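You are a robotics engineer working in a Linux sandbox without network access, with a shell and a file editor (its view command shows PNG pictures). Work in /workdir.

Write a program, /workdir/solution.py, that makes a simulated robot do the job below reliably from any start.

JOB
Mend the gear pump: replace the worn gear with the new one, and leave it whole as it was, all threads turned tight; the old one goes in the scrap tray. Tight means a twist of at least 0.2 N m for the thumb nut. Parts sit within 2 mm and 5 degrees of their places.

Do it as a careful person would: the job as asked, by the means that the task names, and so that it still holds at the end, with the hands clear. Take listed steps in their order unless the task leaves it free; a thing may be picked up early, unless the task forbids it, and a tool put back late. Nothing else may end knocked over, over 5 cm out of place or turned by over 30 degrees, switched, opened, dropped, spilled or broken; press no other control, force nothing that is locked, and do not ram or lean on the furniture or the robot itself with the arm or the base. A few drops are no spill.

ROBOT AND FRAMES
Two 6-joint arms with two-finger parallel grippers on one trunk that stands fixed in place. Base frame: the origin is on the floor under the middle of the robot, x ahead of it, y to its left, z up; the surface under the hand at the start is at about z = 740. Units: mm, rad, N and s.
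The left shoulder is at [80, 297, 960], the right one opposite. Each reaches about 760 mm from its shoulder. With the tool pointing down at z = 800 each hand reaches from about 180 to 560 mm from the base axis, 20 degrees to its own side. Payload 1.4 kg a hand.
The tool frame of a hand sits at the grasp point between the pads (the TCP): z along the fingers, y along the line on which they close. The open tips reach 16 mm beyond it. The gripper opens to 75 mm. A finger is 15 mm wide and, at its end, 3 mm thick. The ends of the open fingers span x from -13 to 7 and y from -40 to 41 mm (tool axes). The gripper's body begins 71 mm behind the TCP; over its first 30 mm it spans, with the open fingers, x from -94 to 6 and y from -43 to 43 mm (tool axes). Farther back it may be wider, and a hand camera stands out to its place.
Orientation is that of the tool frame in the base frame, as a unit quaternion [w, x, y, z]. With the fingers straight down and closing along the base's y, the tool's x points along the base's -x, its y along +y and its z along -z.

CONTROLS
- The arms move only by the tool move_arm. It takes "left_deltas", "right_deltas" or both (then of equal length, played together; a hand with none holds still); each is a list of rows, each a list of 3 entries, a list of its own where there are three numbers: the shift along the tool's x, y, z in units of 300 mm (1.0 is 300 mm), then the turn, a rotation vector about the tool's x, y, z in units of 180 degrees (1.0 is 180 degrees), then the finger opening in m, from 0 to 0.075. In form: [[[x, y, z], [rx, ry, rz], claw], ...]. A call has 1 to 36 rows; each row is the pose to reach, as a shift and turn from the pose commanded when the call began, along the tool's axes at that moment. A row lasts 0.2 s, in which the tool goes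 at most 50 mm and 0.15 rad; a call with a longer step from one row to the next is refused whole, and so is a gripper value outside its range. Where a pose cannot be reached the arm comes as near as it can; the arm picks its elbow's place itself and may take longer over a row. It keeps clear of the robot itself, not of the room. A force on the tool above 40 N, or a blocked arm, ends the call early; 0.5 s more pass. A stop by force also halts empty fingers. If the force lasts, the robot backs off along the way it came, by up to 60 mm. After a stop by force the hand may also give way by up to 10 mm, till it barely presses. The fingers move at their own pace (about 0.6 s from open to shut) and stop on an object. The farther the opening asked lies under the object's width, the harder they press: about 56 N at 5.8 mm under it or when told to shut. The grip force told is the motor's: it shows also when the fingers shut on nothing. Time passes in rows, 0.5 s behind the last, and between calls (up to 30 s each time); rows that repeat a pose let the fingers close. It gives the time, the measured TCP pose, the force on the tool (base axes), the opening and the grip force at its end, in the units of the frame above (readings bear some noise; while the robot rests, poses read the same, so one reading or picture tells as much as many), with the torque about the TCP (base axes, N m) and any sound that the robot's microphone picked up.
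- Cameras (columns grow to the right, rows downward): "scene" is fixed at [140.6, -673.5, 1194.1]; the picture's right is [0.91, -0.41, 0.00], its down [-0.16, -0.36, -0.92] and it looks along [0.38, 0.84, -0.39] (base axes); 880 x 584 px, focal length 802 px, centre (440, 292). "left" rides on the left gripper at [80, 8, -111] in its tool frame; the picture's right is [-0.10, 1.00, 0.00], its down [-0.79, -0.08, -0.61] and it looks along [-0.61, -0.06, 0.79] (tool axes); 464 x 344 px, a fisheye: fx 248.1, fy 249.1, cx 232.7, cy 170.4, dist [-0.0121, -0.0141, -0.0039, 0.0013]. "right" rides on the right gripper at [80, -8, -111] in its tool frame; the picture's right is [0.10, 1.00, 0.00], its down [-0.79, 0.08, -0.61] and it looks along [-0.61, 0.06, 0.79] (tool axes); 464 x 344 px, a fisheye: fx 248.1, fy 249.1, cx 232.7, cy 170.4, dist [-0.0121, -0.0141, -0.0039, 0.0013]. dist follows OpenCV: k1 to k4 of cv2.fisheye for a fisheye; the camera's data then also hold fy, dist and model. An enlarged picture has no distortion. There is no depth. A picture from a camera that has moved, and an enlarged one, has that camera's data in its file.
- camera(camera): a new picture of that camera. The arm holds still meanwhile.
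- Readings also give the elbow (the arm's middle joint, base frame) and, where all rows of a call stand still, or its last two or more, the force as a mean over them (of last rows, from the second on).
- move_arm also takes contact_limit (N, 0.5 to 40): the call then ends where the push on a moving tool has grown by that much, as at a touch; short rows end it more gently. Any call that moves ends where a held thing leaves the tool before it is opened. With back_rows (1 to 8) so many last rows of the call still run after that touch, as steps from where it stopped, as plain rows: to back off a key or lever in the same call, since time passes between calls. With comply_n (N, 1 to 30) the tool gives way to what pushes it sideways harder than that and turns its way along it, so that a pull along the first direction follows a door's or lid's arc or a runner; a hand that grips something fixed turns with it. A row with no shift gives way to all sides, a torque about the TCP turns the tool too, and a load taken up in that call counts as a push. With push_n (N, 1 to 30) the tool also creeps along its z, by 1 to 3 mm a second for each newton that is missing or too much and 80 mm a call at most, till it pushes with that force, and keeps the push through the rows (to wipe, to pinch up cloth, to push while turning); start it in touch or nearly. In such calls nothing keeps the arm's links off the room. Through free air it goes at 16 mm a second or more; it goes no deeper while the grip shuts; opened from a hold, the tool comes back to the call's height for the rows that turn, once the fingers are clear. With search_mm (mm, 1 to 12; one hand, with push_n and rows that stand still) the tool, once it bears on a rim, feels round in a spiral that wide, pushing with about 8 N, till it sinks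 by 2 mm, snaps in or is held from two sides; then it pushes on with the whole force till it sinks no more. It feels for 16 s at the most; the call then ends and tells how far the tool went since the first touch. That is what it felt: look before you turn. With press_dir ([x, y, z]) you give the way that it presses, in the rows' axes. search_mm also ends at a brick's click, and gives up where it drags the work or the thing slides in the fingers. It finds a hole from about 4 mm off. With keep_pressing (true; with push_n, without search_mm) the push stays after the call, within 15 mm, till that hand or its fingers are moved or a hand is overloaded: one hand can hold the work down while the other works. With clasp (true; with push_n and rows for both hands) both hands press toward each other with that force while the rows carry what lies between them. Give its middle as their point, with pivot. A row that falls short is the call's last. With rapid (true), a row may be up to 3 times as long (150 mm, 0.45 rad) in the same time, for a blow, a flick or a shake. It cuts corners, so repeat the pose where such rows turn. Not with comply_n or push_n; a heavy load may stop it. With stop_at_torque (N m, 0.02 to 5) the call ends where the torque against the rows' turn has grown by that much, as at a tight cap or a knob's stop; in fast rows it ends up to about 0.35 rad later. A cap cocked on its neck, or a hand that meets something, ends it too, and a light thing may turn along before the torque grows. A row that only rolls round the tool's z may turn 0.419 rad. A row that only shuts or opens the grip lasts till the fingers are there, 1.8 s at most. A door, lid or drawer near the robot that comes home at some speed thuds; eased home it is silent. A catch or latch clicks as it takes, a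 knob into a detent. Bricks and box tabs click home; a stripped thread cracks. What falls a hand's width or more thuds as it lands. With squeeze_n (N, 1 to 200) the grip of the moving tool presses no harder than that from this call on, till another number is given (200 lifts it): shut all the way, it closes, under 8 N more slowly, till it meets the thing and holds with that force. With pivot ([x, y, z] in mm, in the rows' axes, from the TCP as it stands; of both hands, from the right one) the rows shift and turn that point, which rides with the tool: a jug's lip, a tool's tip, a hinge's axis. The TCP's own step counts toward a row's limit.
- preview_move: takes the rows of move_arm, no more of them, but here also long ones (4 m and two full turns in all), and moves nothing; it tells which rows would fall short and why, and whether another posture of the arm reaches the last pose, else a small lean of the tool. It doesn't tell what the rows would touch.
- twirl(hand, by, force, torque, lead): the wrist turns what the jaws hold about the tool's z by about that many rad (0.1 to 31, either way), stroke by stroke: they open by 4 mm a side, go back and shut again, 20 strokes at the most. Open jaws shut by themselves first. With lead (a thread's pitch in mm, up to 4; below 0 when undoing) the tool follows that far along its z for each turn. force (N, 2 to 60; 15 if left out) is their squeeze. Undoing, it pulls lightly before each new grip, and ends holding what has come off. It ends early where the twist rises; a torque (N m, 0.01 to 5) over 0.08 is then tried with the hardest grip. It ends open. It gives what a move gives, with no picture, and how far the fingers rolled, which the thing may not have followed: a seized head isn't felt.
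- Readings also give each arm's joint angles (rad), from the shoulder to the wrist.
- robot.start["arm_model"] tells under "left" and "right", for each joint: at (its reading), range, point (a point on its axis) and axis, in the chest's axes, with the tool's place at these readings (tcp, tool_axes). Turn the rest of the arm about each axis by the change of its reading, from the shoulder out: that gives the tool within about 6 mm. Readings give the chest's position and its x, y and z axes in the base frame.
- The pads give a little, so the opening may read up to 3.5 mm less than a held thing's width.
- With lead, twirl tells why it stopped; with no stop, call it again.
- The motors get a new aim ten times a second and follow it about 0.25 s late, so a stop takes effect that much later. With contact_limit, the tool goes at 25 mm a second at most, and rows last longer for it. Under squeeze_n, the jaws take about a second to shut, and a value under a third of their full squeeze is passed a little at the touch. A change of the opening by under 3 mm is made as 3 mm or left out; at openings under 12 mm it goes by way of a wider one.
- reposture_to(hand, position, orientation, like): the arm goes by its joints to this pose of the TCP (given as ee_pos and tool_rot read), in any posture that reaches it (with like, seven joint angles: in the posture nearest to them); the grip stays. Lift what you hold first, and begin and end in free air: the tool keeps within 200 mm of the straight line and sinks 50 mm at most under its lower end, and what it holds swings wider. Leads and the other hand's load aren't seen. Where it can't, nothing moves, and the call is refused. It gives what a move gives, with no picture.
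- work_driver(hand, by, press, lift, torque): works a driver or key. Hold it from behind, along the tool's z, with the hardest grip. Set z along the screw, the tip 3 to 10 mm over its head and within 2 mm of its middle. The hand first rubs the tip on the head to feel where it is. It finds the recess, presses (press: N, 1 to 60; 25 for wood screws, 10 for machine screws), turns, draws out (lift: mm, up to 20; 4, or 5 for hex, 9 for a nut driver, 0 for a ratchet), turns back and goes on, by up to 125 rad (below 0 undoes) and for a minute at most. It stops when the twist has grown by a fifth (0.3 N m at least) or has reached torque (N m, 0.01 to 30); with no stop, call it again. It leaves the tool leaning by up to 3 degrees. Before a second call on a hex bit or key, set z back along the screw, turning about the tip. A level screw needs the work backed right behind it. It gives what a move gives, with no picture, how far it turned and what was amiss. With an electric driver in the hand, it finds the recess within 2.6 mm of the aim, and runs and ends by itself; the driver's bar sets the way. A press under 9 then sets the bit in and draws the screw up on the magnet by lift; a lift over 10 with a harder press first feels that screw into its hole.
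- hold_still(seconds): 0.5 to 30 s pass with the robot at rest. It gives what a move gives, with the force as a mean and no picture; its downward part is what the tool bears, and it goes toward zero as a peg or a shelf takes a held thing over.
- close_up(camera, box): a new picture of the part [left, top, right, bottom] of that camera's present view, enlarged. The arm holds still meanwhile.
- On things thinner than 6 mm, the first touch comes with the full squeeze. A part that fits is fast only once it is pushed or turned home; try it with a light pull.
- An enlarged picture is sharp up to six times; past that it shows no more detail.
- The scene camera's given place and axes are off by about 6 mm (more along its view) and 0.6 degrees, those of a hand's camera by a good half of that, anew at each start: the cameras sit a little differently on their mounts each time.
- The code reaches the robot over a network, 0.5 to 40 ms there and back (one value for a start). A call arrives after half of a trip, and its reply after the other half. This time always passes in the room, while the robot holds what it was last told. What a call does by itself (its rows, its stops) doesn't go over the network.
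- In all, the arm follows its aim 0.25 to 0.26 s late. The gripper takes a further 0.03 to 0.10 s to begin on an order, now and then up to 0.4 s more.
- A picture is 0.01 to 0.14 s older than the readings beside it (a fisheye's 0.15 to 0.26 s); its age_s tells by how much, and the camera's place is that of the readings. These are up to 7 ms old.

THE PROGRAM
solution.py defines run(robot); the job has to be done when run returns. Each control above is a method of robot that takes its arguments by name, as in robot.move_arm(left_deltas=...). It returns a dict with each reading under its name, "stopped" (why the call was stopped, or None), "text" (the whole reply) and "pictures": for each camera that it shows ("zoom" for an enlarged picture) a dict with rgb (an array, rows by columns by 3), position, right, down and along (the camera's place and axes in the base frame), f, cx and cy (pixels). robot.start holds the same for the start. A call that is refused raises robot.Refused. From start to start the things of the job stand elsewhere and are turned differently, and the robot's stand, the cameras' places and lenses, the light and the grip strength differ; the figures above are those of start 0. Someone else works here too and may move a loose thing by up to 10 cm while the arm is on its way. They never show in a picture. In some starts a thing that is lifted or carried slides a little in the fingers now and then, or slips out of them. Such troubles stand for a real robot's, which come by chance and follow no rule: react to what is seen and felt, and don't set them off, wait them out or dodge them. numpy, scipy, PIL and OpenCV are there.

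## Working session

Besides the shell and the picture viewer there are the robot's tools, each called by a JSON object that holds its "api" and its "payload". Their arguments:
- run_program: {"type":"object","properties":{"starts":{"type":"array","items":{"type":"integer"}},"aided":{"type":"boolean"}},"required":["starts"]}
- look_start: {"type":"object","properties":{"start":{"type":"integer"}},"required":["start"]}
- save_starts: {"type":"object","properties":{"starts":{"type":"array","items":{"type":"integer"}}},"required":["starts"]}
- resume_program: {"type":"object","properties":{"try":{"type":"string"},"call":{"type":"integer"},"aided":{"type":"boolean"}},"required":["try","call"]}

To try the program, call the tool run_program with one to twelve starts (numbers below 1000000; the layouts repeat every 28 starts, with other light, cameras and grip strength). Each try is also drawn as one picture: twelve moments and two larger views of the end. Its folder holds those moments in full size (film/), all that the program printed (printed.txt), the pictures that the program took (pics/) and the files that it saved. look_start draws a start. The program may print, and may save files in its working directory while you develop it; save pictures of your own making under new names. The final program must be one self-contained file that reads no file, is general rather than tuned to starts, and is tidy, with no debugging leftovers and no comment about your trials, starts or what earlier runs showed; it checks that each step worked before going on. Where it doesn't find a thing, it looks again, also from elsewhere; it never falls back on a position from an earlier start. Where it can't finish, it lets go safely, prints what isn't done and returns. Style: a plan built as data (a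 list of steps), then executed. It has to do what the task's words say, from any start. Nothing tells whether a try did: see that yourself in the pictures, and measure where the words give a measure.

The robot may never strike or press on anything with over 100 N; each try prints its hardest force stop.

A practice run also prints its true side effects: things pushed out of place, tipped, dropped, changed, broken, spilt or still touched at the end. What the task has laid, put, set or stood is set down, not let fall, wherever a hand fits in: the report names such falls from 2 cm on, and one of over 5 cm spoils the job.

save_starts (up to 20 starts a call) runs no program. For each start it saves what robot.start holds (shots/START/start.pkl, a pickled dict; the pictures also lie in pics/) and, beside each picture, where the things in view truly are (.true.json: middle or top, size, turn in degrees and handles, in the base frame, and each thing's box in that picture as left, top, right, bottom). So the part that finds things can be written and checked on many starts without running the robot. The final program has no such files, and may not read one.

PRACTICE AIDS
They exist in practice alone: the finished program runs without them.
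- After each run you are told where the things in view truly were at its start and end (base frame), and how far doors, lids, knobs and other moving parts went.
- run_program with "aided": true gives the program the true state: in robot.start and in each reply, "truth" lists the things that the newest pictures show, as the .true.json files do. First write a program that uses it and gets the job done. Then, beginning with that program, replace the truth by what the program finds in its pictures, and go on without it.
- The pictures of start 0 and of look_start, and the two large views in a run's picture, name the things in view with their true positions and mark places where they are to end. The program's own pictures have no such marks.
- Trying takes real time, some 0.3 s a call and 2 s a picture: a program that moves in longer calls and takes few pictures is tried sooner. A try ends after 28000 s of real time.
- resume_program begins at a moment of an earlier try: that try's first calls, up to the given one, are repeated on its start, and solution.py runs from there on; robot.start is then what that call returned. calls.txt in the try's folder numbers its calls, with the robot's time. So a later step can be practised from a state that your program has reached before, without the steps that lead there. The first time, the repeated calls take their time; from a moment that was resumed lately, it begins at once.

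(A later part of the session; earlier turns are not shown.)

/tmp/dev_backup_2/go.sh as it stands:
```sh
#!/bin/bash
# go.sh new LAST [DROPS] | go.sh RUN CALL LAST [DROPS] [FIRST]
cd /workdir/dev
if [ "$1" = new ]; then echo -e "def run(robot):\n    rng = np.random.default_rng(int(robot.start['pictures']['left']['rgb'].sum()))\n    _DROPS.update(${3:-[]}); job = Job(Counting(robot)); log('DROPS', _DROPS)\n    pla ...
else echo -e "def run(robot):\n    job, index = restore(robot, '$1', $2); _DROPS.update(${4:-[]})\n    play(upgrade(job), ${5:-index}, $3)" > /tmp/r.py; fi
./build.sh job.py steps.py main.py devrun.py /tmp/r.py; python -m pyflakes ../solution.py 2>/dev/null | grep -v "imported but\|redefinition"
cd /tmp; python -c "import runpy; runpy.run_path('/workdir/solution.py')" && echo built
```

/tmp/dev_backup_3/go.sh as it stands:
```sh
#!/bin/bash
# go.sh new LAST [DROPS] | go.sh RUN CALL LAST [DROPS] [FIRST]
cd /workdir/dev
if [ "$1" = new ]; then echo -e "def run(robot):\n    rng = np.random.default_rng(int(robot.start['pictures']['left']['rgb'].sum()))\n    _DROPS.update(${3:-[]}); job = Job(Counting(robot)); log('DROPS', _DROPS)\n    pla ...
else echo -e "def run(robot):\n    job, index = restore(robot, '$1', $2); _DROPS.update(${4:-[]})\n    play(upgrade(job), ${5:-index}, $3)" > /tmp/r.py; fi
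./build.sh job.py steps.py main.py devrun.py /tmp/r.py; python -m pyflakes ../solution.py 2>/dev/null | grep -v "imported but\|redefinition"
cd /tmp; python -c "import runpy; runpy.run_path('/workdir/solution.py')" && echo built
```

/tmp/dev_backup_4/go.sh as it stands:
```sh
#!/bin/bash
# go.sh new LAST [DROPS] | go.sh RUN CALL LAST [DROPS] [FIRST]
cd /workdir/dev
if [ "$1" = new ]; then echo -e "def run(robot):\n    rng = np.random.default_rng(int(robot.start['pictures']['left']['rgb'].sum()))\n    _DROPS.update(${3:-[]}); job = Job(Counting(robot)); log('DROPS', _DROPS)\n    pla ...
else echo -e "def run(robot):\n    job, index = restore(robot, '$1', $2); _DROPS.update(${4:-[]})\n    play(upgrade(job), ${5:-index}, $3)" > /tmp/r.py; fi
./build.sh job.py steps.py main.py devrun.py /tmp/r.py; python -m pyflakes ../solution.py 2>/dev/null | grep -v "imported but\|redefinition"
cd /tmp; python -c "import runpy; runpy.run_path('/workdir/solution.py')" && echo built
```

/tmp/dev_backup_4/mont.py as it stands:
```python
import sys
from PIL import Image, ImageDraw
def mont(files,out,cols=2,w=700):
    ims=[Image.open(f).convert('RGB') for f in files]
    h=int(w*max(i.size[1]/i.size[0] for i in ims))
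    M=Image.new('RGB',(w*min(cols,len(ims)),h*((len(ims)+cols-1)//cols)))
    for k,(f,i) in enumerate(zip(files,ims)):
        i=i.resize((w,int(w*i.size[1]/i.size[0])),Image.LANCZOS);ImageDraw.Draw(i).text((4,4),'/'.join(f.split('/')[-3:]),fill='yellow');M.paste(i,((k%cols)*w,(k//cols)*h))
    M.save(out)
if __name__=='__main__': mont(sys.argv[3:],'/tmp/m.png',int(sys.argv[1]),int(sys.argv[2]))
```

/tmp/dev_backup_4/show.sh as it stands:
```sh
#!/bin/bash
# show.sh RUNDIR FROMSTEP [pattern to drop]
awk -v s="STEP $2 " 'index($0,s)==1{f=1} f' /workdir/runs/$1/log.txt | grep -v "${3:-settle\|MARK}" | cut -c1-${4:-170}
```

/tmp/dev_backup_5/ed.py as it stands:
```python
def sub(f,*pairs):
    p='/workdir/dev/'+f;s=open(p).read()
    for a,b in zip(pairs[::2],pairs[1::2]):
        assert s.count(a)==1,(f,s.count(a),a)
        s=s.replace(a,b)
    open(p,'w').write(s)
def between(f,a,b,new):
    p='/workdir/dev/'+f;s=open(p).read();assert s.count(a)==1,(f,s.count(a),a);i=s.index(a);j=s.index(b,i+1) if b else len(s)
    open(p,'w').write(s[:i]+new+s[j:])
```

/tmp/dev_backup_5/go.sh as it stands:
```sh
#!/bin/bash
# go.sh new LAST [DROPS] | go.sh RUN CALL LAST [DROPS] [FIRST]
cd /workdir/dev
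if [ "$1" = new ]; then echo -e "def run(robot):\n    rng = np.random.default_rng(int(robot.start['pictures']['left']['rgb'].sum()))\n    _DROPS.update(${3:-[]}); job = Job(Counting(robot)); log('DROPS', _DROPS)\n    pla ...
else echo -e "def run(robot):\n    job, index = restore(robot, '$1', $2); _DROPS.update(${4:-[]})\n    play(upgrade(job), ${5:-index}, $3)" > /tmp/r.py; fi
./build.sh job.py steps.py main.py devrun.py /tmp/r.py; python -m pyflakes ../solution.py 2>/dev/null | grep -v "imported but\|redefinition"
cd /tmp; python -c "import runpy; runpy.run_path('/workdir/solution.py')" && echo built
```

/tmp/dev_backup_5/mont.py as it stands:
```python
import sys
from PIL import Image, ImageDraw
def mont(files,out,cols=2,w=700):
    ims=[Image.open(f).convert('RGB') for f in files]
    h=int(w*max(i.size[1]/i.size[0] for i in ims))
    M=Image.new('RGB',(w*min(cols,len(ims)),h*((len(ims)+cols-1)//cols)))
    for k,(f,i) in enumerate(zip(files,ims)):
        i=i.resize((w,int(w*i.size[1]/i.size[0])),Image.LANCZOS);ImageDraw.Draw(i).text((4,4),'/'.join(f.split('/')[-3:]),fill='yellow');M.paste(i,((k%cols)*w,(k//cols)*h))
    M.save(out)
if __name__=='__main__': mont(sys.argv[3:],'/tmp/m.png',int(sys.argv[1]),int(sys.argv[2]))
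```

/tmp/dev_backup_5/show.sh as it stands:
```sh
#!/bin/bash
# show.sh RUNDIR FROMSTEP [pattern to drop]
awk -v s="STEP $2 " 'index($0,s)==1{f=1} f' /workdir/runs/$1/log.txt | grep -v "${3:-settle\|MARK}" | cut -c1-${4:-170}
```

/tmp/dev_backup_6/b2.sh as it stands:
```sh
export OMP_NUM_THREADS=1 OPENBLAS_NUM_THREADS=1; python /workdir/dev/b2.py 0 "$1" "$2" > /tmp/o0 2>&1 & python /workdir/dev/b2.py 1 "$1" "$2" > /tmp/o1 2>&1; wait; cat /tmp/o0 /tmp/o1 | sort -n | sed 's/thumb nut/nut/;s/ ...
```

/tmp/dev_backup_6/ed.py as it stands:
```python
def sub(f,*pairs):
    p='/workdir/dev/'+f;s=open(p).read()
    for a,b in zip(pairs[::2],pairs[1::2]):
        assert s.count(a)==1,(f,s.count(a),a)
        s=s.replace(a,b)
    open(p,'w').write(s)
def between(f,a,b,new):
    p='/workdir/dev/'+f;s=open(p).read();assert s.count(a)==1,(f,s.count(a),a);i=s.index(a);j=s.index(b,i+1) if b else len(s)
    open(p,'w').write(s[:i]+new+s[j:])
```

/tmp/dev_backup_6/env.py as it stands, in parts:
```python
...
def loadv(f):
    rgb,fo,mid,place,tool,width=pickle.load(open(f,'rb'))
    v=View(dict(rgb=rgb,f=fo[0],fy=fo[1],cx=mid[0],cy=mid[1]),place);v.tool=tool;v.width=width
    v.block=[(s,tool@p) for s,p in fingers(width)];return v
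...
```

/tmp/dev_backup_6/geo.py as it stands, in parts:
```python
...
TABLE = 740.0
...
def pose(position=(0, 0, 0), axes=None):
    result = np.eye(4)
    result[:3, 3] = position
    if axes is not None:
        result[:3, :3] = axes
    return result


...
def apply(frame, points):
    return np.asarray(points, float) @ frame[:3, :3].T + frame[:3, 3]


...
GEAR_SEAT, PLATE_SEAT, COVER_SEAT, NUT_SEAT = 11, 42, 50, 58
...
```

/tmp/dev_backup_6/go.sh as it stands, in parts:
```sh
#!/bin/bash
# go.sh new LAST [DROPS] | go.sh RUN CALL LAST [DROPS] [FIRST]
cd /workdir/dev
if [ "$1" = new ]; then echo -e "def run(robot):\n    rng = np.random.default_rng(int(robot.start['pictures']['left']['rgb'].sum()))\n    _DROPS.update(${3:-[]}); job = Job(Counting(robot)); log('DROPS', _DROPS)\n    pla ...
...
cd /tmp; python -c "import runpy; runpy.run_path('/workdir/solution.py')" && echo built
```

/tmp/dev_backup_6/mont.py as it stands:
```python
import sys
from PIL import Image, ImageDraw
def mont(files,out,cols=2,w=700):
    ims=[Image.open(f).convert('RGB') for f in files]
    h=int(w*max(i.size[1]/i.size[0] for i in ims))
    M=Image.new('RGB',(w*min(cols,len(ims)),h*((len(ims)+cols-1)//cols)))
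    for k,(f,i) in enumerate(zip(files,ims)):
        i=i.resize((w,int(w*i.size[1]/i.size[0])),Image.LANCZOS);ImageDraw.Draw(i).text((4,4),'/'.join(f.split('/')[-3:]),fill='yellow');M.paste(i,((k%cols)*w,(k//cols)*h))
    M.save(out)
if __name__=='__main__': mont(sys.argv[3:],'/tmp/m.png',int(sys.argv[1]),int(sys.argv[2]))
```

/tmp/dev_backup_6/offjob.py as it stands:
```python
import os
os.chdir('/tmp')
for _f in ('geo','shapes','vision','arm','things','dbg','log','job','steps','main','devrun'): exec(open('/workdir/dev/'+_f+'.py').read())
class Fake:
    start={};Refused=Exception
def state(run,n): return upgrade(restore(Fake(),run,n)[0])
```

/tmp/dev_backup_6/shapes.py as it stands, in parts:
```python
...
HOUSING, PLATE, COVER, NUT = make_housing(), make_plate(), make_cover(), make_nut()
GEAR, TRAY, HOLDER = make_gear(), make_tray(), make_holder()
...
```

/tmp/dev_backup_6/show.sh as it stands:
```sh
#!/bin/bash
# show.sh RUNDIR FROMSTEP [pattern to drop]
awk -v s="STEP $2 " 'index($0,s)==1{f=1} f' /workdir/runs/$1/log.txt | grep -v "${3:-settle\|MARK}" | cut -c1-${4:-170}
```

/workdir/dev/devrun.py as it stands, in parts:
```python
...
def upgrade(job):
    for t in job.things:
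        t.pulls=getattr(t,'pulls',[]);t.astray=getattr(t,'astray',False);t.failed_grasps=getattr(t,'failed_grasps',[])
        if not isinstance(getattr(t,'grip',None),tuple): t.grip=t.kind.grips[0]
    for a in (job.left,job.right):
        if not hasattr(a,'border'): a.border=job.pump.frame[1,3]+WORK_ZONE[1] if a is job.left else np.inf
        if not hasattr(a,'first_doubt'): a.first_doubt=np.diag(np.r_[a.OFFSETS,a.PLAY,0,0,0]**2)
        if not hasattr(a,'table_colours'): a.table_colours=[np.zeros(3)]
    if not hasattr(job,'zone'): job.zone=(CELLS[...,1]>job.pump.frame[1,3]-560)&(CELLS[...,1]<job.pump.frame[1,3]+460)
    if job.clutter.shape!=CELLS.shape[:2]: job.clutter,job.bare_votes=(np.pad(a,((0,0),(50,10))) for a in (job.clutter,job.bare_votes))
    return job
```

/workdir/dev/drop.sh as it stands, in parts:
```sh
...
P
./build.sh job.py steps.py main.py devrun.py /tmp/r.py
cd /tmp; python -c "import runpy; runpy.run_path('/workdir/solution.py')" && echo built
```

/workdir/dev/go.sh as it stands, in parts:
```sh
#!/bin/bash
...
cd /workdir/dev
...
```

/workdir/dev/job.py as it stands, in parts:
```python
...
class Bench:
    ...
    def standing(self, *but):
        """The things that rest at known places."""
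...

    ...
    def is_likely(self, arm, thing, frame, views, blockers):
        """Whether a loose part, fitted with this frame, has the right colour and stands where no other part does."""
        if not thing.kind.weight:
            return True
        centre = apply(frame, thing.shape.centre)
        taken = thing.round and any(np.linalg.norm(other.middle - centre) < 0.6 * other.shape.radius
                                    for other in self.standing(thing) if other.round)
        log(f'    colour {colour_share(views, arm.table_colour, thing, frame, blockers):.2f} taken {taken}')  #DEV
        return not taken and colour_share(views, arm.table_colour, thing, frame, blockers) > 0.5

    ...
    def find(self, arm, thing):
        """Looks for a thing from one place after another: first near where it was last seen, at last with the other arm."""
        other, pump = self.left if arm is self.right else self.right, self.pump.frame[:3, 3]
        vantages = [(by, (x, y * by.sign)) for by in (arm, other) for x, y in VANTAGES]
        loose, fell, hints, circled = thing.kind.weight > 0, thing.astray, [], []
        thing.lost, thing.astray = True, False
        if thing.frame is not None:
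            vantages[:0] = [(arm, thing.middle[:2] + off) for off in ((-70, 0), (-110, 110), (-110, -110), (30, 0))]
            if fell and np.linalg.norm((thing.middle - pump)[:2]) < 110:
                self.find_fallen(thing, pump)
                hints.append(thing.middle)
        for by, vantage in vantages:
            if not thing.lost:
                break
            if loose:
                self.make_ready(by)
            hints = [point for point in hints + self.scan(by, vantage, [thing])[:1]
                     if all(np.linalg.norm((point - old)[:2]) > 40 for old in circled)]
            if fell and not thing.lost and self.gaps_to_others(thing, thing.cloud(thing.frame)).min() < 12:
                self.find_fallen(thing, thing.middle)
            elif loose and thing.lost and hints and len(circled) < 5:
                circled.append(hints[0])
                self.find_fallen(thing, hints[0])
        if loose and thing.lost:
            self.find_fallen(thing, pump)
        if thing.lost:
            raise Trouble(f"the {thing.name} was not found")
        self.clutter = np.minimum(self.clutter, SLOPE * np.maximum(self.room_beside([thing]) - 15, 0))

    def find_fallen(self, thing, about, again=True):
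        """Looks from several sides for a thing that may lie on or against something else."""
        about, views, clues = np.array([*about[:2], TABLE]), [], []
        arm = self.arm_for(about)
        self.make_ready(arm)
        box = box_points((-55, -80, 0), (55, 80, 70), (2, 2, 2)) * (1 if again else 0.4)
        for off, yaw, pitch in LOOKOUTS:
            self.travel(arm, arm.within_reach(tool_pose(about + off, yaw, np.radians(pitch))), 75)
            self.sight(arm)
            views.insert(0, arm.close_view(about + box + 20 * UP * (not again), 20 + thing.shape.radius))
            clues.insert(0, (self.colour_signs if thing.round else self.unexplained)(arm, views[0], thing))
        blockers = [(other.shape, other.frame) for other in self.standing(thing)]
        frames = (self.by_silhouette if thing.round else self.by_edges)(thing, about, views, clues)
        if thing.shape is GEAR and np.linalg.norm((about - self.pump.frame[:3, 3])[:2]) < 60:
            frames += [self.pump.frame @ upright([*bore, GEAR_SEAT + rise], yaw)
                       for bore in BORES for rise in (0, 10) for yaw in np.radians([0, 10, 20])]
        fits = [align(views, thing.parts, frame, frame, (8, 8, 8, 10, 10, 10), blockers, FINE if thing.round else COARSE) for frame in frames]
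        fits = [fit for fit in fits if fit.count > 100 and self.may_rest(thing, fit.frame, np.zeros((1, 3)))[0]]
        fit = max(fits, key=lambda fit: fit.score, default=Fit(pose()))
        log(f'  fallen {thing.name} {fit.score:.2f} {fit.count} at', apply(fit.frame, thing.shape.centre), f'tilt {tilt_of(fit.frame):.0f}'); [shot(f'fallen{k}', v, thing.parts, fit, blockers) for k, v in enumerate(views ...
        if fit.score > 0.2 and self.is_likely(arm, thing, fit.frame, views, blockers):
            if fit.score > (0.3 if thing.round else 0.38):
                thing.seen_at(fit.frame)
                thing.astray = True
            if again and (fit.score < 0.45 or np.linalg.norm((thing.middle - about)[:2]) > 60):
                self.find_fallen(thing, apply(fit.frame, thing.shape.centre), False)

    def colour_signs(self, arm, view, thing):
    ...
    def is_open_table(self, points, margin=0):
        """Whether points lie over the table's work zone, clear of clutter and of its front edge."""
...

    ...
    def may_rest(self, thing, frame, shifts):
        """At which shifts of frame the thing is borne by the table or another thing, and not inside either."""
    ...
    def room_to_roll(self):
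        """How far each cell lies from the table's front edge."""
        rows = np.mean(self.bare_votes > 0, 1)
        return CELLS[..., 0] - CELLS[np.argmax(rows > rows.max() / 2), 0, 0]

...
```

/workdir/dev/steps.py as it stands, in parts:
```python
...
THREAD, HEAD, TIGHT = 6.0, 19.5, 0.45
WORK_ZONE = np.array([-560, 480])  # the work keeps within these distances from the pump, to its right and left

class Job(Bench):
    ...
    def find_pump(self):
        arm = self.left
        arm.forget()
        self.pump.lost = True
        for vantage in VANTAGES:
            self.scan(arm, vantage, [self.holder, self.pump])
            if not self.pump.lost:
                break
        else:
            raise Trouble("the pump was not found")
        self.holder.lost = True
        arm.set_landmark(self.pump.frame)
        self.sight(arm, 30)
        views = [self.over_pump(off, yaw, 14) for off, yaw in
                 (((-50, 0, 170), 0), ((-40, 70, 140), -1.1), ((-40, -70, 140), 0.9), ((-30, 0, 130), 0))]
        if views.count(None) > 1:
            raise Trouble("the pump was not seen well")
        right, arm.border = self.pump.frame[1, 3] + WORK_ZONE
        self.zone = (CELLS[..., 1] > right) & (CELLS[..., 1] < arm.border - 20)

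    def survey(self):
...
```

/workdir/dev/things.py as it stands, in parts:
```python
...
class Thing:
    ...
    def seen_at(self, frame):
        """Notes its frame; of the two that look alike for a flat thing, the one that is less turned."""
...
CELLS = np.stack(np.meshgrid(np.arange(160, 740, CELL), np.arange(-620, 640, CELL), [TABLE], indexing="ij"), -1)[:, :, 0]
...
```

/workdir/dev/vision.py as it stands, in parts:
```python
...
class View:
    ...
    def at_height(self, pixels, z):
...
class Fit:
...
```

```bash
cd /workdir/dev; python - <<'E'
from ed import *
sub('steps.py','WORK_ZONE = np.array([-560, 480])  # the work keeps within these distances from the pump, to its right and left',
'WORK_ZONE = np.array([-206, -560, 480])  # the work keeps within these distances from the pump: in front, right and left',
'''        right, arm.border = self.pump.frame[1, 3] + WORK_ZONE
        self.zone = (CELLS[..., 1] > right) & (CELLS[..., 1] < arm.border - 20)
''','''        front, right, arm.border = self.pump.frame[[0, 1, 1], 3] + WORK_ZONE
        self.zone = (CELLS[..., 0] > front) & (CELLS[..., 1] > right) & (CELLS[..., 1] < arm.border - 20)
''')
sub('job.py','rows = np.mean(self.bare_votes > 0, 1)','rows = np.mean((self.bare_votes > 0) & self.zone, 1)')
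sub('devrun.py','''    return job''','''    if job.left.landmark is not None and job.left.border < np.inf:
        front, right, job.left.border = job.pump.frame[[0, 1, 1], 3] + WORK_ZONE
        job.zone = (CELLS[..., 0] > front) & (CELLS[..., 1] > right) & (CELLS[..., 1] < job.left.border - 20)
    return job''')
E
grep -n "return job" devrun.py; cat > /tmp/t.py <<'E'
exec(open('/workdir/dev/bench.py').read())
v=loadv('/workdir/runs/053_start152/o/0933_fallen0.pkl')[0];print(v.rgb.shape, v.at_height(np.array([248,281])/560*464,TABLE), v.at_height(np.array([225,400])/560*464,TABLE))
v=loadv('/workdir/runs/053_start152/o/0933_fallen2.pkl')[0];print(v.rgb.shape, v.at_height(np.array([370,157])/560*464,TABLE),v.at_height(np.array([374,320])/560*464,TABLE))
E
python /tmp/t.py; cp -r ../runs/053_start152/state* /tmp/ 2>/dev/null; ls ../runs/053_start152; timeout 500 bash b2.sh "cover" 053,045_start142,049_start152,049_start159,042_start128,042_start133 | cut -c1-110
```

```text
35:    return job
(464, 464, 3) [296.7  698.87 740.  ] [445.97 699.32 740.  ]
(464, 464, 3) [295.81 700.44 740.  ] [482.87 699.98 740.  ]
calls.txt
film
film.png
log.txt
o
pics
printed.txt
solution.py
state2602.pkl
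state721.pkl
0 053_152 739 FOUND cover 0.46 1504 at [494.68 217.41 808.04] tilt 24 colour 0.99 71s | 0.46 1505 at [494.69 2
1 053_152 773 FOUND cover 0.41 966 at [546.18 271.5 757.11] tilt 170 colour 0.88 73s | 0.19 1085 at [484.79 18
2 045_142 649 FOUND cover 0.39 1583 at [533.9 175.97 816.05] tilt 1 colour 1.00 67s | 0.39 1048 at [629.46 164
3 045_142 666 lost cover 0.38 1369 at [532.7 175.16 815.68] tilt 1 colour 1.00 68s | 0.39 1187 at [623.49 183.
4 049_152 738 FOUND cover 0.46 1510 at [494.62 217.36 808.04] tilt 24 colour 0.99 67s | 0.42 1054 at [570.77 1
5 049_152 755 lost cover 0.34 1477 at [496.52 217.01 806.44] tilt 25 colour 0.99 68s | 0.29 1011 at [560.51 21
6 049_159 311 FOUND cover 0.50 1560 at [365. 203.41 752.31] tilt 8 colour 0.83 66s | 0.50 1561 at [364.99 203.
7 049_159 328 FOUND cover 0.55 1589 at [364.06 203.13 753.79] tilt 6 colour 0.82 66s | 0.55 1589 at [364.07 20
8 049_159 626 lost cover 0.20 976 at [465.56 403.59 790.49] tilt 128 64s | 0.32 897 at [552.51 383.28 783.92] 
9 049_159 643 lost cover 0.18 377 at [427.27 348.91 768.25] tilt 146 66s | 0.39 1057 at [563.15 333.59 764.04]
10 042_128 491 FOUND cover 0.40 1385 at [400.54 238.14 791.78] tilt 61 colour 0.99 66s | 0.40 1373 at [400.64 
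11 042_128 508 FOUND cover 0.46 1532 at [401.12 238.33 791.97] tilt 62 colour 0.97 70s | 0.47 1532 at [401.15 
12 042_133 386 lost cover 0.15 1444 at [409.98 121.4 769.83] tilt 32 63s | 0.29 960 at [262.3 63.18 791.69] ti
```

```bash
cd /workdir/dev; rm -rf /tmp/dev_backup_7; cp -r /workdir/dev /tmp/dev_backup_7; ./go.sh new 25; df -h /workdir | tail -1
```

```text
built
/dev/vda        252G   13G   69G  16% /
```

{"api": "run_program", "payload": {"starts": [162,163,164,165,166,167,168,169,170,171]}}

```text
start 162: the program ran to its end; ended at 2219 s after 1238 calls; force stops 0; side effects: none; picture: runs/054_start162/film.png
truly, at the start (base frame, mm): new gear middle [434.0, -24.0, 759.0], turned 75.0 degrees; beige wear plate middle [538.0, 130.0, 786.0], turned -90.0 degrees; pump cover middle [538.0, 130.0, 801.0], turned -90.0 degrees; thumb nut middle [511.0, 176.0, 810.0], turned -90.0 degrees; thumb nut middle [565.0, 176.0, 810.0], turned -90.0 degrees; thumb nut middle [511.0, 84.0, 810.0], turned -90.0 degrees; thumb nut middle [565.0, 84.0, 810.0], turned -90.0 degrees; scrap top [638.0, -250.0, 744.0], turned -90.0 degrees; gear holder middle [489.0, -84.0, 749.0], turned -128.0 degrees
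truly, at the end (base frame, mm): new gear middle [538.0, 112.0, 778.0], turned 46.0 degrees; beige wear plate middle [538.0, 130.0, 786.0], turned -90.0 degrees; pump cover middle [538.0, 130.0, 801.0], turned -90.0 degrees; thumb nut middle [511.0, 176.0, 810.0], turned -86.0 degrees; thumb nut middle [565.0, 176.0, 810.0], turned -47.0 degrees; thumb nut middle [511.0, 84.0, 810.0], turned -94.0 degrees; thumb nut middle [565.0, 84.0, 810.0], turned -109.0 degrees; worn gear middle [637.0, -252.0, 772.0], turned -136.0 degrees; scrap top [638.0, -250.0, 744.0], turned -90.0 degrees; green lead middle [459.0, -588.0, 743.0]; green plug middle [577.0, -562.0, 747.0], turned -90.0 degrees; gear holder middle [489.0, -84.0, 749.0], turned -128.0 degrees; green plug middle [577.0, -614.0, 747.0], turned -90.0 degrees; scrap tray middle [638.0, -250.0, 754.0], turned -90.0 degrees

start 163: the program ran to its end; ended at 2074 s after 1083 calls; force stops 0; side effects: none; picture: runs/054_start163/film.png
truly, at the start (base frame, mm): new gear middle [464.0, -16.0, 765.0], turned 11.0 degrees; beige wear plate middle [438.0, 180.0, 786.0], turned -90.0 degrees; pump cover middle [438.0, 180.0, 801.0], turned -90.0 degrees; thumb nut middle [411.0, 226.0, 810.0], turned -90.0 degrees; thumb nut middle [465.0, 226.0, 810.0], turned -90.0 degrees; thumb nut middle [411.0, 134.0, 810.0], turned -90.0 degrees; thumb nut middle [465.0, 134.0, 810.0], turned -90.0 degrees; scrap top [538.0, -200.0, 744.0], turned -90.0 degrees; gear holder middle [391.0, -36.0, 749.0], turned -119.0 degrees; leaflet middle [638.0, 159.0, 873.0], turned -80.0 degrees; scrap tray middle [538.0, -200.0, 754.0], turned -90.0 degrees
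truly, at the end (base frame, mm): new gear middle [438.0, 162.0, 778.0], turned 16.0 degrees; beige wear plate middle [438.0, 180.0, 786.0], turned -90.0 degrees; pump cover middle [438.0, 181.0, 801.0], turned -90.0 degrees; thumb nut middle [411.0, 226.0, 810.0], turned -115.0 degrees; thumb nut middle [465.0, 226.0, 810.0], turned 80.0 degrees; thumb nut middle [411.0, 134.0, 810.0], turned -79.0 degrees; thumb nut middle [465.0, 134.0, 810.0], turned -96.0 degrees; worn gear middle [539.0, -199.0, 772.0], turned -136.0 degrees; scrap top [538.0, -200.0, 744.0], turned -90.0 degrees; green lead middle [358.0, -538.0, 743.0]; green plug middle [477.0, -512.0, 747.0], turned -90.0 degrees; green plug middle [477.0, -564.0, 747.0], turned -90.0 degrees; yellow plug middle [474.0, -616.0, 747.0], turned -90.0 degrees; scrap tray middle [538.0, -200.0, 754.0], turned -90.0 degrees; gear holder middle [391.0, -36.0, 749.0], turned -119.0 degrees
While trying to take off thumb nut 3: the thumb nut slipped out of the fingers.

start 164: the program ran to its end; ended at 1998 s after 1002 calls; force stops 0; side effects: none; picture: runs/054_start164/film.png
truly, at the start (base frame, mm): new gear middle [337.0, 111.0, 765.0], turned -163.0 degrees; beige wear plate middle [488.0, 180.0, 786.0], turned -90.0 degrees; pump cover middle [488.0, 180.0, 801.0], turned -90.0 degrees; thumb nut middle [461.0, 226.0, 810.0], turned -90.0 degrees; thumb nut middle [515.0, 226.0, 810.0], turned -90.0 degrees; thumb nut middle [515.0, 134.0, 810.0], turned -90.0 degrees; scrap top [588.0, -200.0, 744.0], turned -90.0 degrees; gear holder middle [350.0, -11.0, 749.0], turned -90.0 degrees; scrap tray middle [588.0, -200.0, 754.0], turned -90.0 degrees
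truly, at the end (base frame, mm): new gear middle [488.0, 162.0, 778.0], turned -136.0 degrees; beige wear plate middle [488.0, 180.0, 786.0], turned -90.0 degrees; pump cover middle [488.0, 180.0, 801.0], turned -90.0 degrees; thumb nut middle [461.0, 226.0, 810.0], turned -83.0 degrees; thumb nut middle [515.0, 226.0, 810.0], turned -110.0 degrees; thumb nut middle [461.0, 134.0, 810.0], turned -96.0 degrees; thumb nut middle [515.0, 134.0, 810.0], turned -31.0 degrees; worn gear middle [588.0, -202.0, 772.0], turned -119.0 degrees; scrap top [588.0, -200.0, 744.0], turned -90.0 degrees; green lead middle [408.0, -538.0, 743.0]; green plug middle [527.0, -512.0, 747.0], turned -90.0 degrees; green plug middle [527.0, -564.0, 747.0], turned -90.0 degrees; yellow plug middle [524.0, -616.0, 747.0], turned -90.0 degrees; scrap tray middle [588.0, -200.0, 754.0], turned -90.0 degrees; gear holder middle [350.0, -11.0, 749.0], turned -90.0 degrees

start 165: the program ran to its end; ended at 2098 s after 1093 calls; force stops 0; side effects: none; picture: runs/054_start165/film.png
truly, at the start (base frame, mm): new gear middle [597.0, -161.0, 768.0], turned -20.0 degrees; beige wear plate middle [488.0, 130.0, 786.0], turned -90.0 degrees; pump cover middle [488.0, 130.0, 801.0], turned -90.0 degrees; thumb nut middle [461.0, 176.0, 810.0], turned -90.0 degrees; thumb nut middle [515.0, 176.0, 810.0], turned -90.0 degrees; thumb nut middle [461.0, 84.0, 810.0], turned -90.0 degrees; thumb nut middle [515.0, 84.0, 810.0], turned -90.0 degrees; scrap top [576.0, -47.0, 744.0], turned -88.0 degrees; gear holder middle [468.0, -90.0, 749.0], turned -90.0 degrees; scrap tray middle [576.0, -47.0, 754.0], turned -88.0 degrees
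truly, at the end (base frame, mm): steel gear middle [488.0, 148.0, 778.0], turned -89.0 degrees; new gear middle [488.0, 112.0, 778.0], turned 15.0 degrees; beige wear plate middle [488.0, 130.0, 786.0], turned -90.0 degrees; pump cover middle [487.0, 130.0, 801.0], turned -90.0 degrees; thumb nut middle [461.0, 176.0, 810.0], turned -38.0 degrees; thumb nut middle [515.0, 176.0, 810.0], turned -17.0 degrees; thumb nut middle [461.0, 84.0, 810.0], turned -52.0 degrees; thumb nut middle [515.0, 84.0, 810.0], turned -60.0 degrees; worn gear middle [576.0, -43.0, 772.0], turned -79.0 degrees; scrap top [576.0, -47.0, 744.0], turned -88.0 degrees; green lead middle [409.0, -588.0, 743.0]; green plug middle [527.0, -562.0, 747.0], turned -90.0 degrees; gear holder middle [468.0, -90.0, 749.0], turned -90.0 degrees; green plug middle [527.0, -614.0, 747.0], turned -90.0 degrees
While trying to put the wear plate back: the wear plate was not seen where it had been.

start 166: the program ran to its end; ended at 3965 s after 1848 calls; force stops 0; side effects: none; picture: runs/054_start166/film.png
truly, at the start (base frame, mm): new gear middle [449.0, 104.0, 768.0], turned 80.0 degrees; beige wear plate middle [538.0, 230.0, 786.0], turned -90.0 degrees; pump cover middle [538.0, 230.0, 801.0], turned -90.0 degrees; thumb nut middle [511.0, 276.0, 810.0], turned -90.0 degrees; thumb nut middle [565.0, 276.0, 810.0], turned -90.0 degrees; thumb nut middle [511.0, 184.0, 810.0], turned -90.0 degrees; thumb nut middle [565.0, 184.0, 810.0], turned -90.0 degrees; scrap top [638.0, -150.0, 744.0], turned -90.0 degrees; gear holder middle [518.0, 10.0, 749.0], turned -90.0 degrees
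truly, at the end (base frame, mm): steel gear middle [538.0, 248.0, 778.0], turned -90.0 degrees; new gear middle [449.0, 104.0, 768.0], turned 80.0 degrees; beige wear plate middle [538.0, 230.0, 786.0], turned -90.0 degrees; pump cover middle [514.0, 362.0, 765.0], turned -51.0 degrees; thumb nut middle [413.0, 325.0, 752.0], turned -161.0 degrees; thumb nut middle [463.0, 443.0, 752.0], turned -52.0 degrees; thumb nut middle [547.0, 383.0, 751.0], turned -66.0 degrees; thumb nut middle [469.0, 373.0, 753.0], turned 32.0 degrees; worn gear middle [538.0, 212.0, 778.0], turned -75.0 degrees; scrap top [638.0, -150.0, 744.0], turned -90.0 degrees; gear holder middle [518.0, 10.0, 749.0], turned -90.0 degrees; green lead middle [459.0, -488.0, 743.0]; leaflet middle [786.0, 218.0, 873.0], turned -90.0 degrees; green plug middle [577.0, -462.0, 747.0], turned -90.0 degrees; green plug middle [577.0, -514.0, 747.0], turned -90.0 degrees; yellow plug middle [574.0, -566.0, 747.0], turned -90.0 degrees
While trying to take off thumb nut 1: the thumb nut slipped out of the fingers.
While trying to take off the cover: the cover slipped out of the fingers.
While trying to take off the cover: the cover was not found.
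While trying to take off the cover: the cover was not found.
While trying to take off the cover: the cover was not found.
While trying to take off the cover: the cover was not found.
While trying to take off the cover: the cover was not seen where it had been.
While trying to take off the cover: the cover was not seen where it had been.
While trying to take off the cover: the cover was not found.
FAILED at 8

start 167: the program ran to its end; ended at 2041 s after 1028 calls; force stops 0; side effects: none; picture: runs/054_start167/film.png
truly, at the start (base frame, mm): new gear middle [342.0, 123.0, 768.0], turned -56.0 degrees; beige wear plate middle [438.0, 230.0, 786.0], turned -90.0 degrees; pump cover middle [438.0, 230.0, 801.0], turned -90.0 degrees; thumb nut middle [411.0, 276.0, 810.0], turned -90.0 degrees; thumb nut middle [465.0, 276.0, 810.0], turned -90.0 degrees; thumb nut middle [411.0, 184.0, 810.0], turned -90.0 degrees; thumb nut middle [465.0, 184.0, 810.0], turned -90.0 degrees; scrap top [538.0, -150.0, 744.0], turned -90.0 degrees; gear holder middle [418.0, 10.0, 749.0], turned -90.0 degrees; scrap tray middle [538.0, -150.0, 754.0], turned -90.0 degrees; leaflet middle [682.0, 179.0, 873.0], turned -79.0 degrees
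truly, at the end (base frame, mm): steel gear middle [438.0, 248.0, 778.0], turned -91.0 degrees; new gear middle [438.0, 212.0, 778.0], turned 16.0 degrees; beige wear plate middle [438.0, 230.0, 786.0], turned -91.0 degrees; pump cover middle [438.0, 230.0, 801.0], turned -90.0 degrees; thumb nut middle [411.0, 276.0, 810.0], turned -106.0 degrees; thumb nut middle [465.0, 276.0, 810.0], turned -33.0 degrees; thumb nut middle [411.0, 184.0, 810.0], turned -41.0 degrees; thumb nut middle [465.0, 184.0, 810.0], turned -32.0 degrees; worn gear middle [537.0, -151.0, 772.0], turned -163.0 degrees; scrap top [538.0, -150.0, 744.0], turned -90.0 degrees; green lead middle [359.0, -488.0, 743.0]; green plug middle [477.0, -462.0, 747.0], turned -90.0 degrees; green plug middle [477.0, -514.0, 747.0], turned -90.0 degrees; yellow plug middle [474.0, -566.0, 747.0], turned -90.0 degrees; scrap tray middle [538.0, -150.0, 754.0], turned -90.0 degrees
While trying to take out the worn gear: the worn gear slipped out of the fingers.
While trying to fit the new gear: the new gear was not seen where it had been.

start 168: the program ran to its end; ended at 1945 s after 944 calls; force stops 0; side effects: none; picture: runs/054_start168/film.png
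truly, at the start (base frame, mm): new gear middle [500.0, 56.0, 768.0], turned -120.0 degrees; beige wear plate middle [438.0, 230.0, 786.0], turned -90.0 degrees; pump cover middle [438.0, 230.0, 801.0], turned -90.0 degrees; thumb nut middle [411.0, 276.0, 810.0], turned -90.0 degrees; thumb nut middle [465.0, 276.0, 810.0], turned -90.0 degrees; thumb nut middle [411.0, 184.0, 810.0], turned -90.0 degrees; thumb nut middle [465.0, 184.0, 810.0], turned -90.0 degrees; scrap top [538.0, -150.0, 744.0], turned -90.0 degrees; gear holder middle [418.0, 10.0, 749.0], turned -90.0 degrees; scrap tray middle [538.0, -150.0, 754.0], turned -90.0 degrees
truly, at the end (base frame, mm): new gear middle [438.0, 212.0, 778.0], turned -104.0 degrees; beige wear plate middle [438.0, 230.0, 786.0], turned -90.0 degrees; pump cover middle [438.0, 230.0, 801.0], turned -91.0 degrees; thumb nut middle [411.0, 276.0, 810.0], turned -109.0 degrees; thumb nut middle [465.0, 276.0, 810.0], turned -101.0 degrees; thumb nut middle [411.0, 184.0, 810.0], turned -93.0 degrees; thumb nut middle [465.0, 184.0, 810.0], turned -88.0 degrees; worn gear middle [538.0, -153.0, 772.0], turned -136.0 degrees; scrap top [538.0, -150.0, 744.0], turned -90.0 degrees; green lead middle [359.0, -488.0, 743.0]; green plug middle [477.0, -462.0, 747.0], turned -90.0 degrees; green plug middle [477.0, -514.0, 747.0], turned -90.0 degrees; yellow plug middle [474.0, -566.0, 747.0], turned -90.0 degrees; scrap tray middle [538.0, -150.0, 754.0], turned -90.0 degrees

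start 169: the program ran to its end; ended at 2139 s after 1113 calls; force stops 0; side effects: none; picture: runs/054_start169/film.png
truly, at the start (base frame, mm): new gear middle [437.0, 202.0, 768.0], turned -20.0 degrees; beige wear plate middle [538.0, 230.0, 786.0], turned -90.0 degrees; pump cover middle [538.0, 230.0, 801.0], turned -90.0 degrees; thumb nut middle [511.0, 276.0, 810.0], turned -90.0 degrees; thumb nut middle [565.0, 276.0, 810.0], turned -90.0 degrees; thumb nut middle [511.0, 184.0, 810.0], turned -90.0 degrees; thumb nut middle [565.0, 184.0, 810.0], turned -90.0 degrees; scrap top [638.0, -150.0, 744.0], turned -90.0 degrees; gear holder middle [518.0, 10.0, 749.0], turned -90.0 degrees; leaflet middle [722.0, 161.0, 873.0], turned -92.0 degrees; scrap tray middle [638.0, -150.0, 754.0], turned -90.0 degrees
truly, at the end (base frame, mm): beige wear plate middle [538.0, 230.0, 786.0], turned -90.0 degrees; pump cover middle [538.0, 230.0, 801.0], turned -90.0 degrees; thumb nut middle [511.0, 276.0, 810.0], turned -108.0 degrees; thumb nut middle [565.0, 276.0, 810.0], turned 3.0 degrees; thumb nut middle [511.0, 184.0, 810.0], turned -119.0 degrees; thumb nut middle [565.0, 184.0, 810.0], turned 69.0 degrees; worn gear middle [636.0, -154.0, 772.0], turned -121.0 degrees; scrap top [638.0, -150.0, 744.0], turned -90.0 degrees; green lead middle [459.0, -488.0, 743.0]; green plug middle [577.0, -462.0, 747.0], turned -90.0 degrees; green plug middle [577.0, -514.0, 747.0], turned -90.0 degrees; yellow plug middle [574.0, -566.0, 747.0], turned -90.0 degrees
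While trying to take off the wear plate: the wear plate slipped out of the fingers.
While trying to screw on thumb nut 2: the thumb nut slipped out of the fingers.

start 170: the program ran to its end; ended at 2282 s after 1245 calls; force stops 0; side effects: none; picture: runs/054_start170/film.png
truly, at the start (base frame, mm): new gear middle [591.0, 17.0, 768.0], turned 73.0 degrees; beige wear plate middle [538.0, 180.0, 786.0], turned -90.0 degrees; pump cover middle [538.0, 180.0, 801.0], turned -90.0 degrees; thumb nut middle [511.0, 226.0, 810.0], turned -90.0 degrees; thumb nut middle [565.0, 226.0, 810.0], turned -90.0 degrees; thumb nut middle [511.0, 134.0, 810.0], turned -90.0 degrees; thumb nut middle [565.0, 134.0, 810.0], turned -90.0 degrees; scrap top [638.0, -200.0, 744.0], turned -90.0 degrees; gear holder middle [518.0, -40.0, 749.0], turned -90.0 degrees
truly, at the end (base frame, mm): new gear middle [538.0, 162.0, 778.0], turned 75.0 degrees; beige wear plate middle [538.0, 180.0, 786.0], turned -91.0 degrees; pump cover middle [538.0, 180.0, 801.0], turned -91.0 degrees; thumb nut middle [511.0, 226.0, 810.0], turned -107.0 degrees; thumb nut middle [565.0, 226.0, 810.0], turned 58.0 degrees; thumb nut middle [511.0, 134.0, 810.0], turned -88.0 degrees; thumb nut middle [565.0, 134.0, 810.0], turned -41.0 degrees; worn gear middle [637.0, -200.0, 772.0], turned -88.0 degrees; scrap top [638.0, -200.0, 744.0], turned -90.0 degrees; green lead middle [458.0, -538.0, 743.0]; green plug middle [577.0, -512.0, 747.0], turned -90.0 degrees; green plug middle [577.0, -564.0, 747.0], turned -90.0 degrees; yellow plug middle [574.0, -616.0, 747.0], turned -90.0 degrees
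While trying to take out the worn gear: the worn gear slipped out of the fingers.
While trying to put the cover back: the cover slipped out of the fingers.

start 171: the program ran to its end; ended at 2115 s after 1082 calls; force stops 0; side effects: none; picture: runs/054_start171/film.png
truly, at the start (base frame, mm): new gear middle [341.0, 135.0, 768.0], turned -134.0 degrees; beige wear plate middle [488.0, 230.0, 786.0], turned -90.0 degrees; pump cover middle [488.0, 230.0, 801.0], turned -90.0 degrees; thumb nut middle [461.0, 276.0, 810.0], turned -90.0 degrees; thumb nut middle [515.0, 276.0, 810.0], turned -90.0 degrees; thumb nut middle [461.0, 184.0, 810.0], turned -90.0 degrees; thumb nut middle [515.0, 184.0, 810.0], turned -90.0 degrees; scrap top [570.0, 57.0, 744.0], turned 98.0 degrees; gear holder middle [468.0, 10.0, 749.0], turned -90.0 degrees; scrap tray middle [570.0, 57.0, 754.0], turned 98.0 degrees
truly, at the end (base frame, mm): beige wear plate middle [488.0, 230.0, 786.0], turned -90.0 degrees; pump cover middle [488.0, 230.0, 801.0], turned -90.0 degrees; thumb nut middle [461.0, 276.0, 810.0], turned 41.0 degrees; thumb nut middle [515.0, 276.0, 810.0], turned -106.0 degrees; thumb nut middle [461.0, 184.0, 810.0], turned -90.0 degrees; thumb nut middle [515.0, 184.0, 810.0], turned -84.0 degrees; worn gear middle [570.0, 60.0, 772.0], turned -137.0 degrees; scrap top [570.0, 57.0, 744.0], turned 98.0 degrees; green lead middle [409.0, -488.0, 743.0]; green plug middle [527.0, -462.0, 747.0], turned -90.0 degrees; green plug middle [527.0, -514.0, 747.0], turned -90.0 degrees; yellow plug middle [524.0, -566.0, 747.0], turned -90.0 degrees
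While trying to fit the new gear: the new gear was not seen where it had been.
While trying to screw on thumb nut 4: the thumb nut slipped out of the fingers.
```

```bash
cd /workdir; dev/show.sh 054_start166 8 'settle\|sight\|lifted\|MARK\|slide\|look scrap\|STOP\|look cover False 0.[012]' 150 | head -70; f=$(ls runs/054_start166/o | grep "fallen0.jpg" | awk '$0>"0260"' | head -1 | cut -c1-4); echo $f; python dev/mont.py 4 400 runs/054_start166/o/${f}_fallen[0-3].jpg
```

```text
STEP 8 take off the cover call 295 t 755.2
  relay cover by left to [440. 556. 740.] 0 cost 1.83 [-89.32  15.  ] (18.5, 26, 8.5, False, 0, 0, 20, 0) goal pitch 15.0
  closed on cover w 26.0 F [ 2.7 -0.6  1. ] [0.07 0.2  0.02]
   SLIP cover at [493.85 405.62 800.76] since 9.7 from [530.9  234.99 790.  ] call 315
TROUBLE the cover slipped out of the fingers
  look cover False 0.34 281/281 at [735.5  369.63 762.19] tilt 179 yaw 16
  look cover False 0.34 281/281 at [735.15 369.79 762.53] tilt 179 yaw 23
  fallen cover 0.14 1009 at [634.46 -87.97 760.21] tilt 168
  look cover False 0.36 190/223 at [689.15 184.45 760.55] tilt 170 yaw 75
  look cover False 0.33 225/285 at [694.57 396.11 760.81] tilt 179 yaw 17
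  fallen cover 0.16 1601 at [508.36 146.39 793.91] tilt 21
  look cover False 0.31 285/284 at [704.6  271.81 763.15] tilt 177 yaw 103
  fallen cover 0.25 939 at [404.7  722.99 762.68] tilt 143
    colour 1.00 taken False
  fallen cover 0.22 949 at [417.02 729.97 762.39] tilt 136
    colour 1.00 taken False
  look cover False 0.34 232/283 at [698.11 307.8  765.06] tilt 173 yaw 87
  fallen cover 0.27 1321 at [628.05 334.55 799.56] tilt 45
    colour 0.96 taken False
  fallen cover 0.37 347 at [532.2  239.67 770.59] tilt 164
    colour 0.55 taken False
  look cover False 0.33 229/230 at [700.95  78.75 760.4 ] tilt 169 yaw 127
  look cover False 0.36 216/217 at [692.77 304.35 762.82] tilt 174 yaw 89
  fallen cover 0.17 812 at [567.59 189.38 779.41] tilt 115
  look cover False 0.36 202/250 at [702.26 109.75 760.31] tilt 166 yaw 85
  look cover False 0.40 178/245 at [688.54 309.15 761.08] tilt 172 yaw 17
  look cover False 0.36 225/248 at [694.39 390.5  760.13] tilt 175 yaw 111
  look cover False 0.40 188/210 at [694.06 298.76 761.29] tilt 177 yaw -36
  look cover False 0.30 136/222 at [ 592.66 -146.18  761.9 ] tilt 165 yaw -22
  look cover False 0.31 283/284 at [698.45 373.22 764.85] tilt 177 yaw -157
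  look cover False 0.32 236/284 at [700.73  98.41 763.63] tilt 172 yaw 172
  look cover False 0.30 285/284 at [703.24 303.98 760.34] tilt 178 yaw 117
  look cover False 0.35 219/229 at [715.76  36.24 761.05] tilt 173 yaw 35
  look cover False 0.35 222/245 at [724.35 122.12 761.27] tilt 178 yaw -124
  look cover False 0.40 193/209 at [638.17 240.81 760.23] tilt 178 yaw 100
  look cover False 0.32 244/249 at [709.64  18.07 761.98] tilt 174 yaw -113
  look cover False 0.36 177/197 at [625.62 266.97 759.59] tilt 178 yaw -128
  fallen cover 0.48 1490 at [529.28 235.4  790.15] tilt 0
    colour 0.45 taken False
TROUBLE the cover was not found
  look cover False 0.34 281/282 at [737.01 364.11 762.15] tilt 179 yaw -46
  look cover False 0.34 282/281 at [736.08 364.44 763.1 ] tilt 179 yaw -88
  look cover False 0.34 195/223 at [697.41  97.9  760.76] tilt 168 yaw 60
  fallen cover 0.17 1414 at [634.32 348.55 784.11] tilt 41
  look cover False 0.40 180/206 at [698.99 186.39 759.79] tilt 172 yaw -34
  fallen cover 0.16 1602 at [506.98 147.21 794.19] tilt 21
  look cover False 0.31 284/283 at [698.47 238.62 764.36] tilt 178 yaw 1
  fallen cover 0.29 941 at [410.22 729.04 760.62] tilt 144
    colour 1.00 taken False
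  fallen cover 0.26 949 at [396.86 731.13 761.26] tilt 135
    colour 1.00 taken False
  look cover False 0.34 233/283 at [696.31 307.57 764.82] tilt 174 yaw 78
  look cover False 0.31 283/283 at [695.75 399.25 764.1 ] tilt 171 yaw -112
  fallen cover 0.35 861 at [468.68  37.6  783.52] tilt 56
    colour 0.10 taken False
  fallen cover 0.15 1033 at [622.28 -78.29 764.22] tilt 172
  look cover False 0.33 248/247 at [679.53 284.41 764.35] tilt 176 yaw 47
  look cover False 0.37 211/243 at [690.78 274.84 760.27] tilt 169 yaw 79
  look cover False 0.30 281/280 at [694.64 240.36 761.85] tilt 177 yaw -116
  look cover False 0.33 199/247 at [693.33 107.16 760.55] tilt 165 yaw 93
  look cover False 0.34 202/208 at [684.25 349.22 762.23] tilt 176 yaw 146
  look cover False 0.36 250/249 at [678.36 385.25 761.65] tilt 177 yaw 39
  look cover False 0.42 182/209 at [688.3  300.24 761.06] tilt 176 yaw -37
  look cover False 0.33 283/283 at [727.15 370.55 761.27] tilt 178 yaw -120
  look cover False 0.35 218/228 at [722.67  47.36 760.67] tilt 174 yaw 39
  look cover False 0.33 219/228 at [720.66  72.86 761.69] tilt 178 yaw 127
  look cover False 0.34 226/249 at [715.61  31.61 762.17] tilt 173 yaw -128
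  look cover False 0.35 192/211 at [619.22 245.25 761.56] tilt 175 yaw 2
  fallen cover 0.48 1481 at [529.07 235.82 790.14] tilt 0
    colour 0.40 taken False
0341
```

View /tmp/m.png

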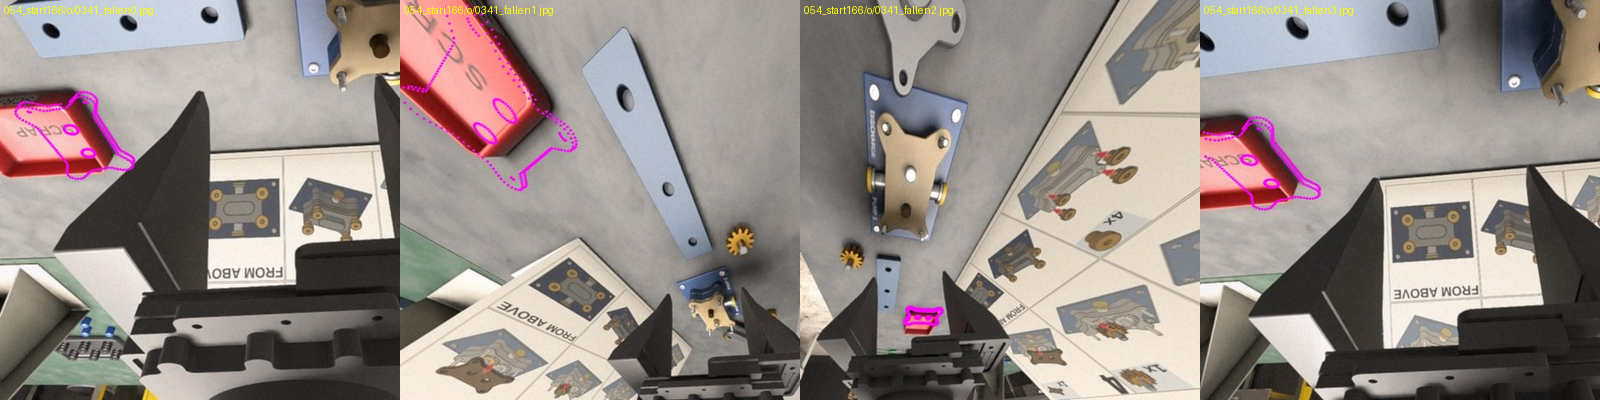

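```bash
cd /workdir/dev; python - <<'E'
from ed import *
sub('job.py','''            if fell and np.linalg.norm((thing.middle - pump)[:2]) < 110:
                self.find_fallen(thing, pump)
                hints.append(thing.middle)
''','''            hints = [thing.middle] if fell else []
            if fell and np.linalg.norm((thing.middle - pump)[:2]) < 110:
                self.find_fallen(thing, pump)
''',
'''        fits = [fit for fit in fits if fit.count > 100 and self.may_rest(thing, fit.frame, np.zeros((1, 3)))[0]]
        fit = max(fits, key=lambda fit: fit.score, default=Fit(pose()))
''','''        fits = (fit for fit in sorted(fits, key=lambda fit: -fit.score) if fit.score > 0.2 and fit.count > 100
                and self.is_open_table(apply(fit.frame, [thing.shape.centre]))[0]
                and self.may_rest(thing, fit.frame, np.zeros((1, 3)))[0] and self.is_likely(arm, thing, fit.frame, views, blockers))
        fit = next(fits, Fit(pose()))
''',
'''        if fit.score > 0.2 and self.is_likely(arm, thing, fit.frame, views, blockers):
            if fit.score > (0.3 if thing.round else 0.38):
                thing.seen_at(fit.frame)
                thing.astray = True
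            if again and (fit.score < 0.45 or np.linalg.norm((thing.middle - about)[:2]) > 60):
                self.find_fallen(thing, apply(fit.frame, thing.shape.centre), False)
''','''        if fit.score > (0.3 if thing.round else 0.38):
            thing.seen_at(fit.frame)
            thing.astray = True
        if again and fit.score and (fit.score < 0.45 or np.linalg.norm((thing.middle - about)[:2]) > 60):
            self.find_fallen(thing, apply(fit.frame, thing.shape.centre), False)
''',
'''        centre = apply(frame, thing.shape.centre)
        taken = thing.round and any(np.linalg.norm(other.middle - centre) < 0.6 * other.shape.radius
                                    for other in self.standing(thing) if other.round)
''','''        point = thing.shape.centre if thing.round else PLATE.centre
        gaps = [apply(other.frame, other.shape.centre if other.round else point) - apply(frame, point)
                for other in self.standing(thing) if other.kind.weight and other.round == thing.round]
        taken = any(np.linalg.norm(gap) < (12 if thing.round else 5) for gap in gaps)
''')
E
python - <<'E'
exec(open('/workdir/dev/offjob.py').read())
print(NUT.radius,GEAR.radius,PLATE.centre,COVER.centre,PLATE_SEAT,COVER_SEAT, NUT.centre, GEAR.centre)
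E
python mont.py 3 400 ../runs/054_start166/map.png ../runs/054_start165/map.png  ../runs/054_start169/map.png
```

```text
25.729360660537214 43.9203825119955 [0. 0. 4.] [0. 0. 8.] 42 50 [ 0.  0. 18.] [ 0.  0. 24.]
```

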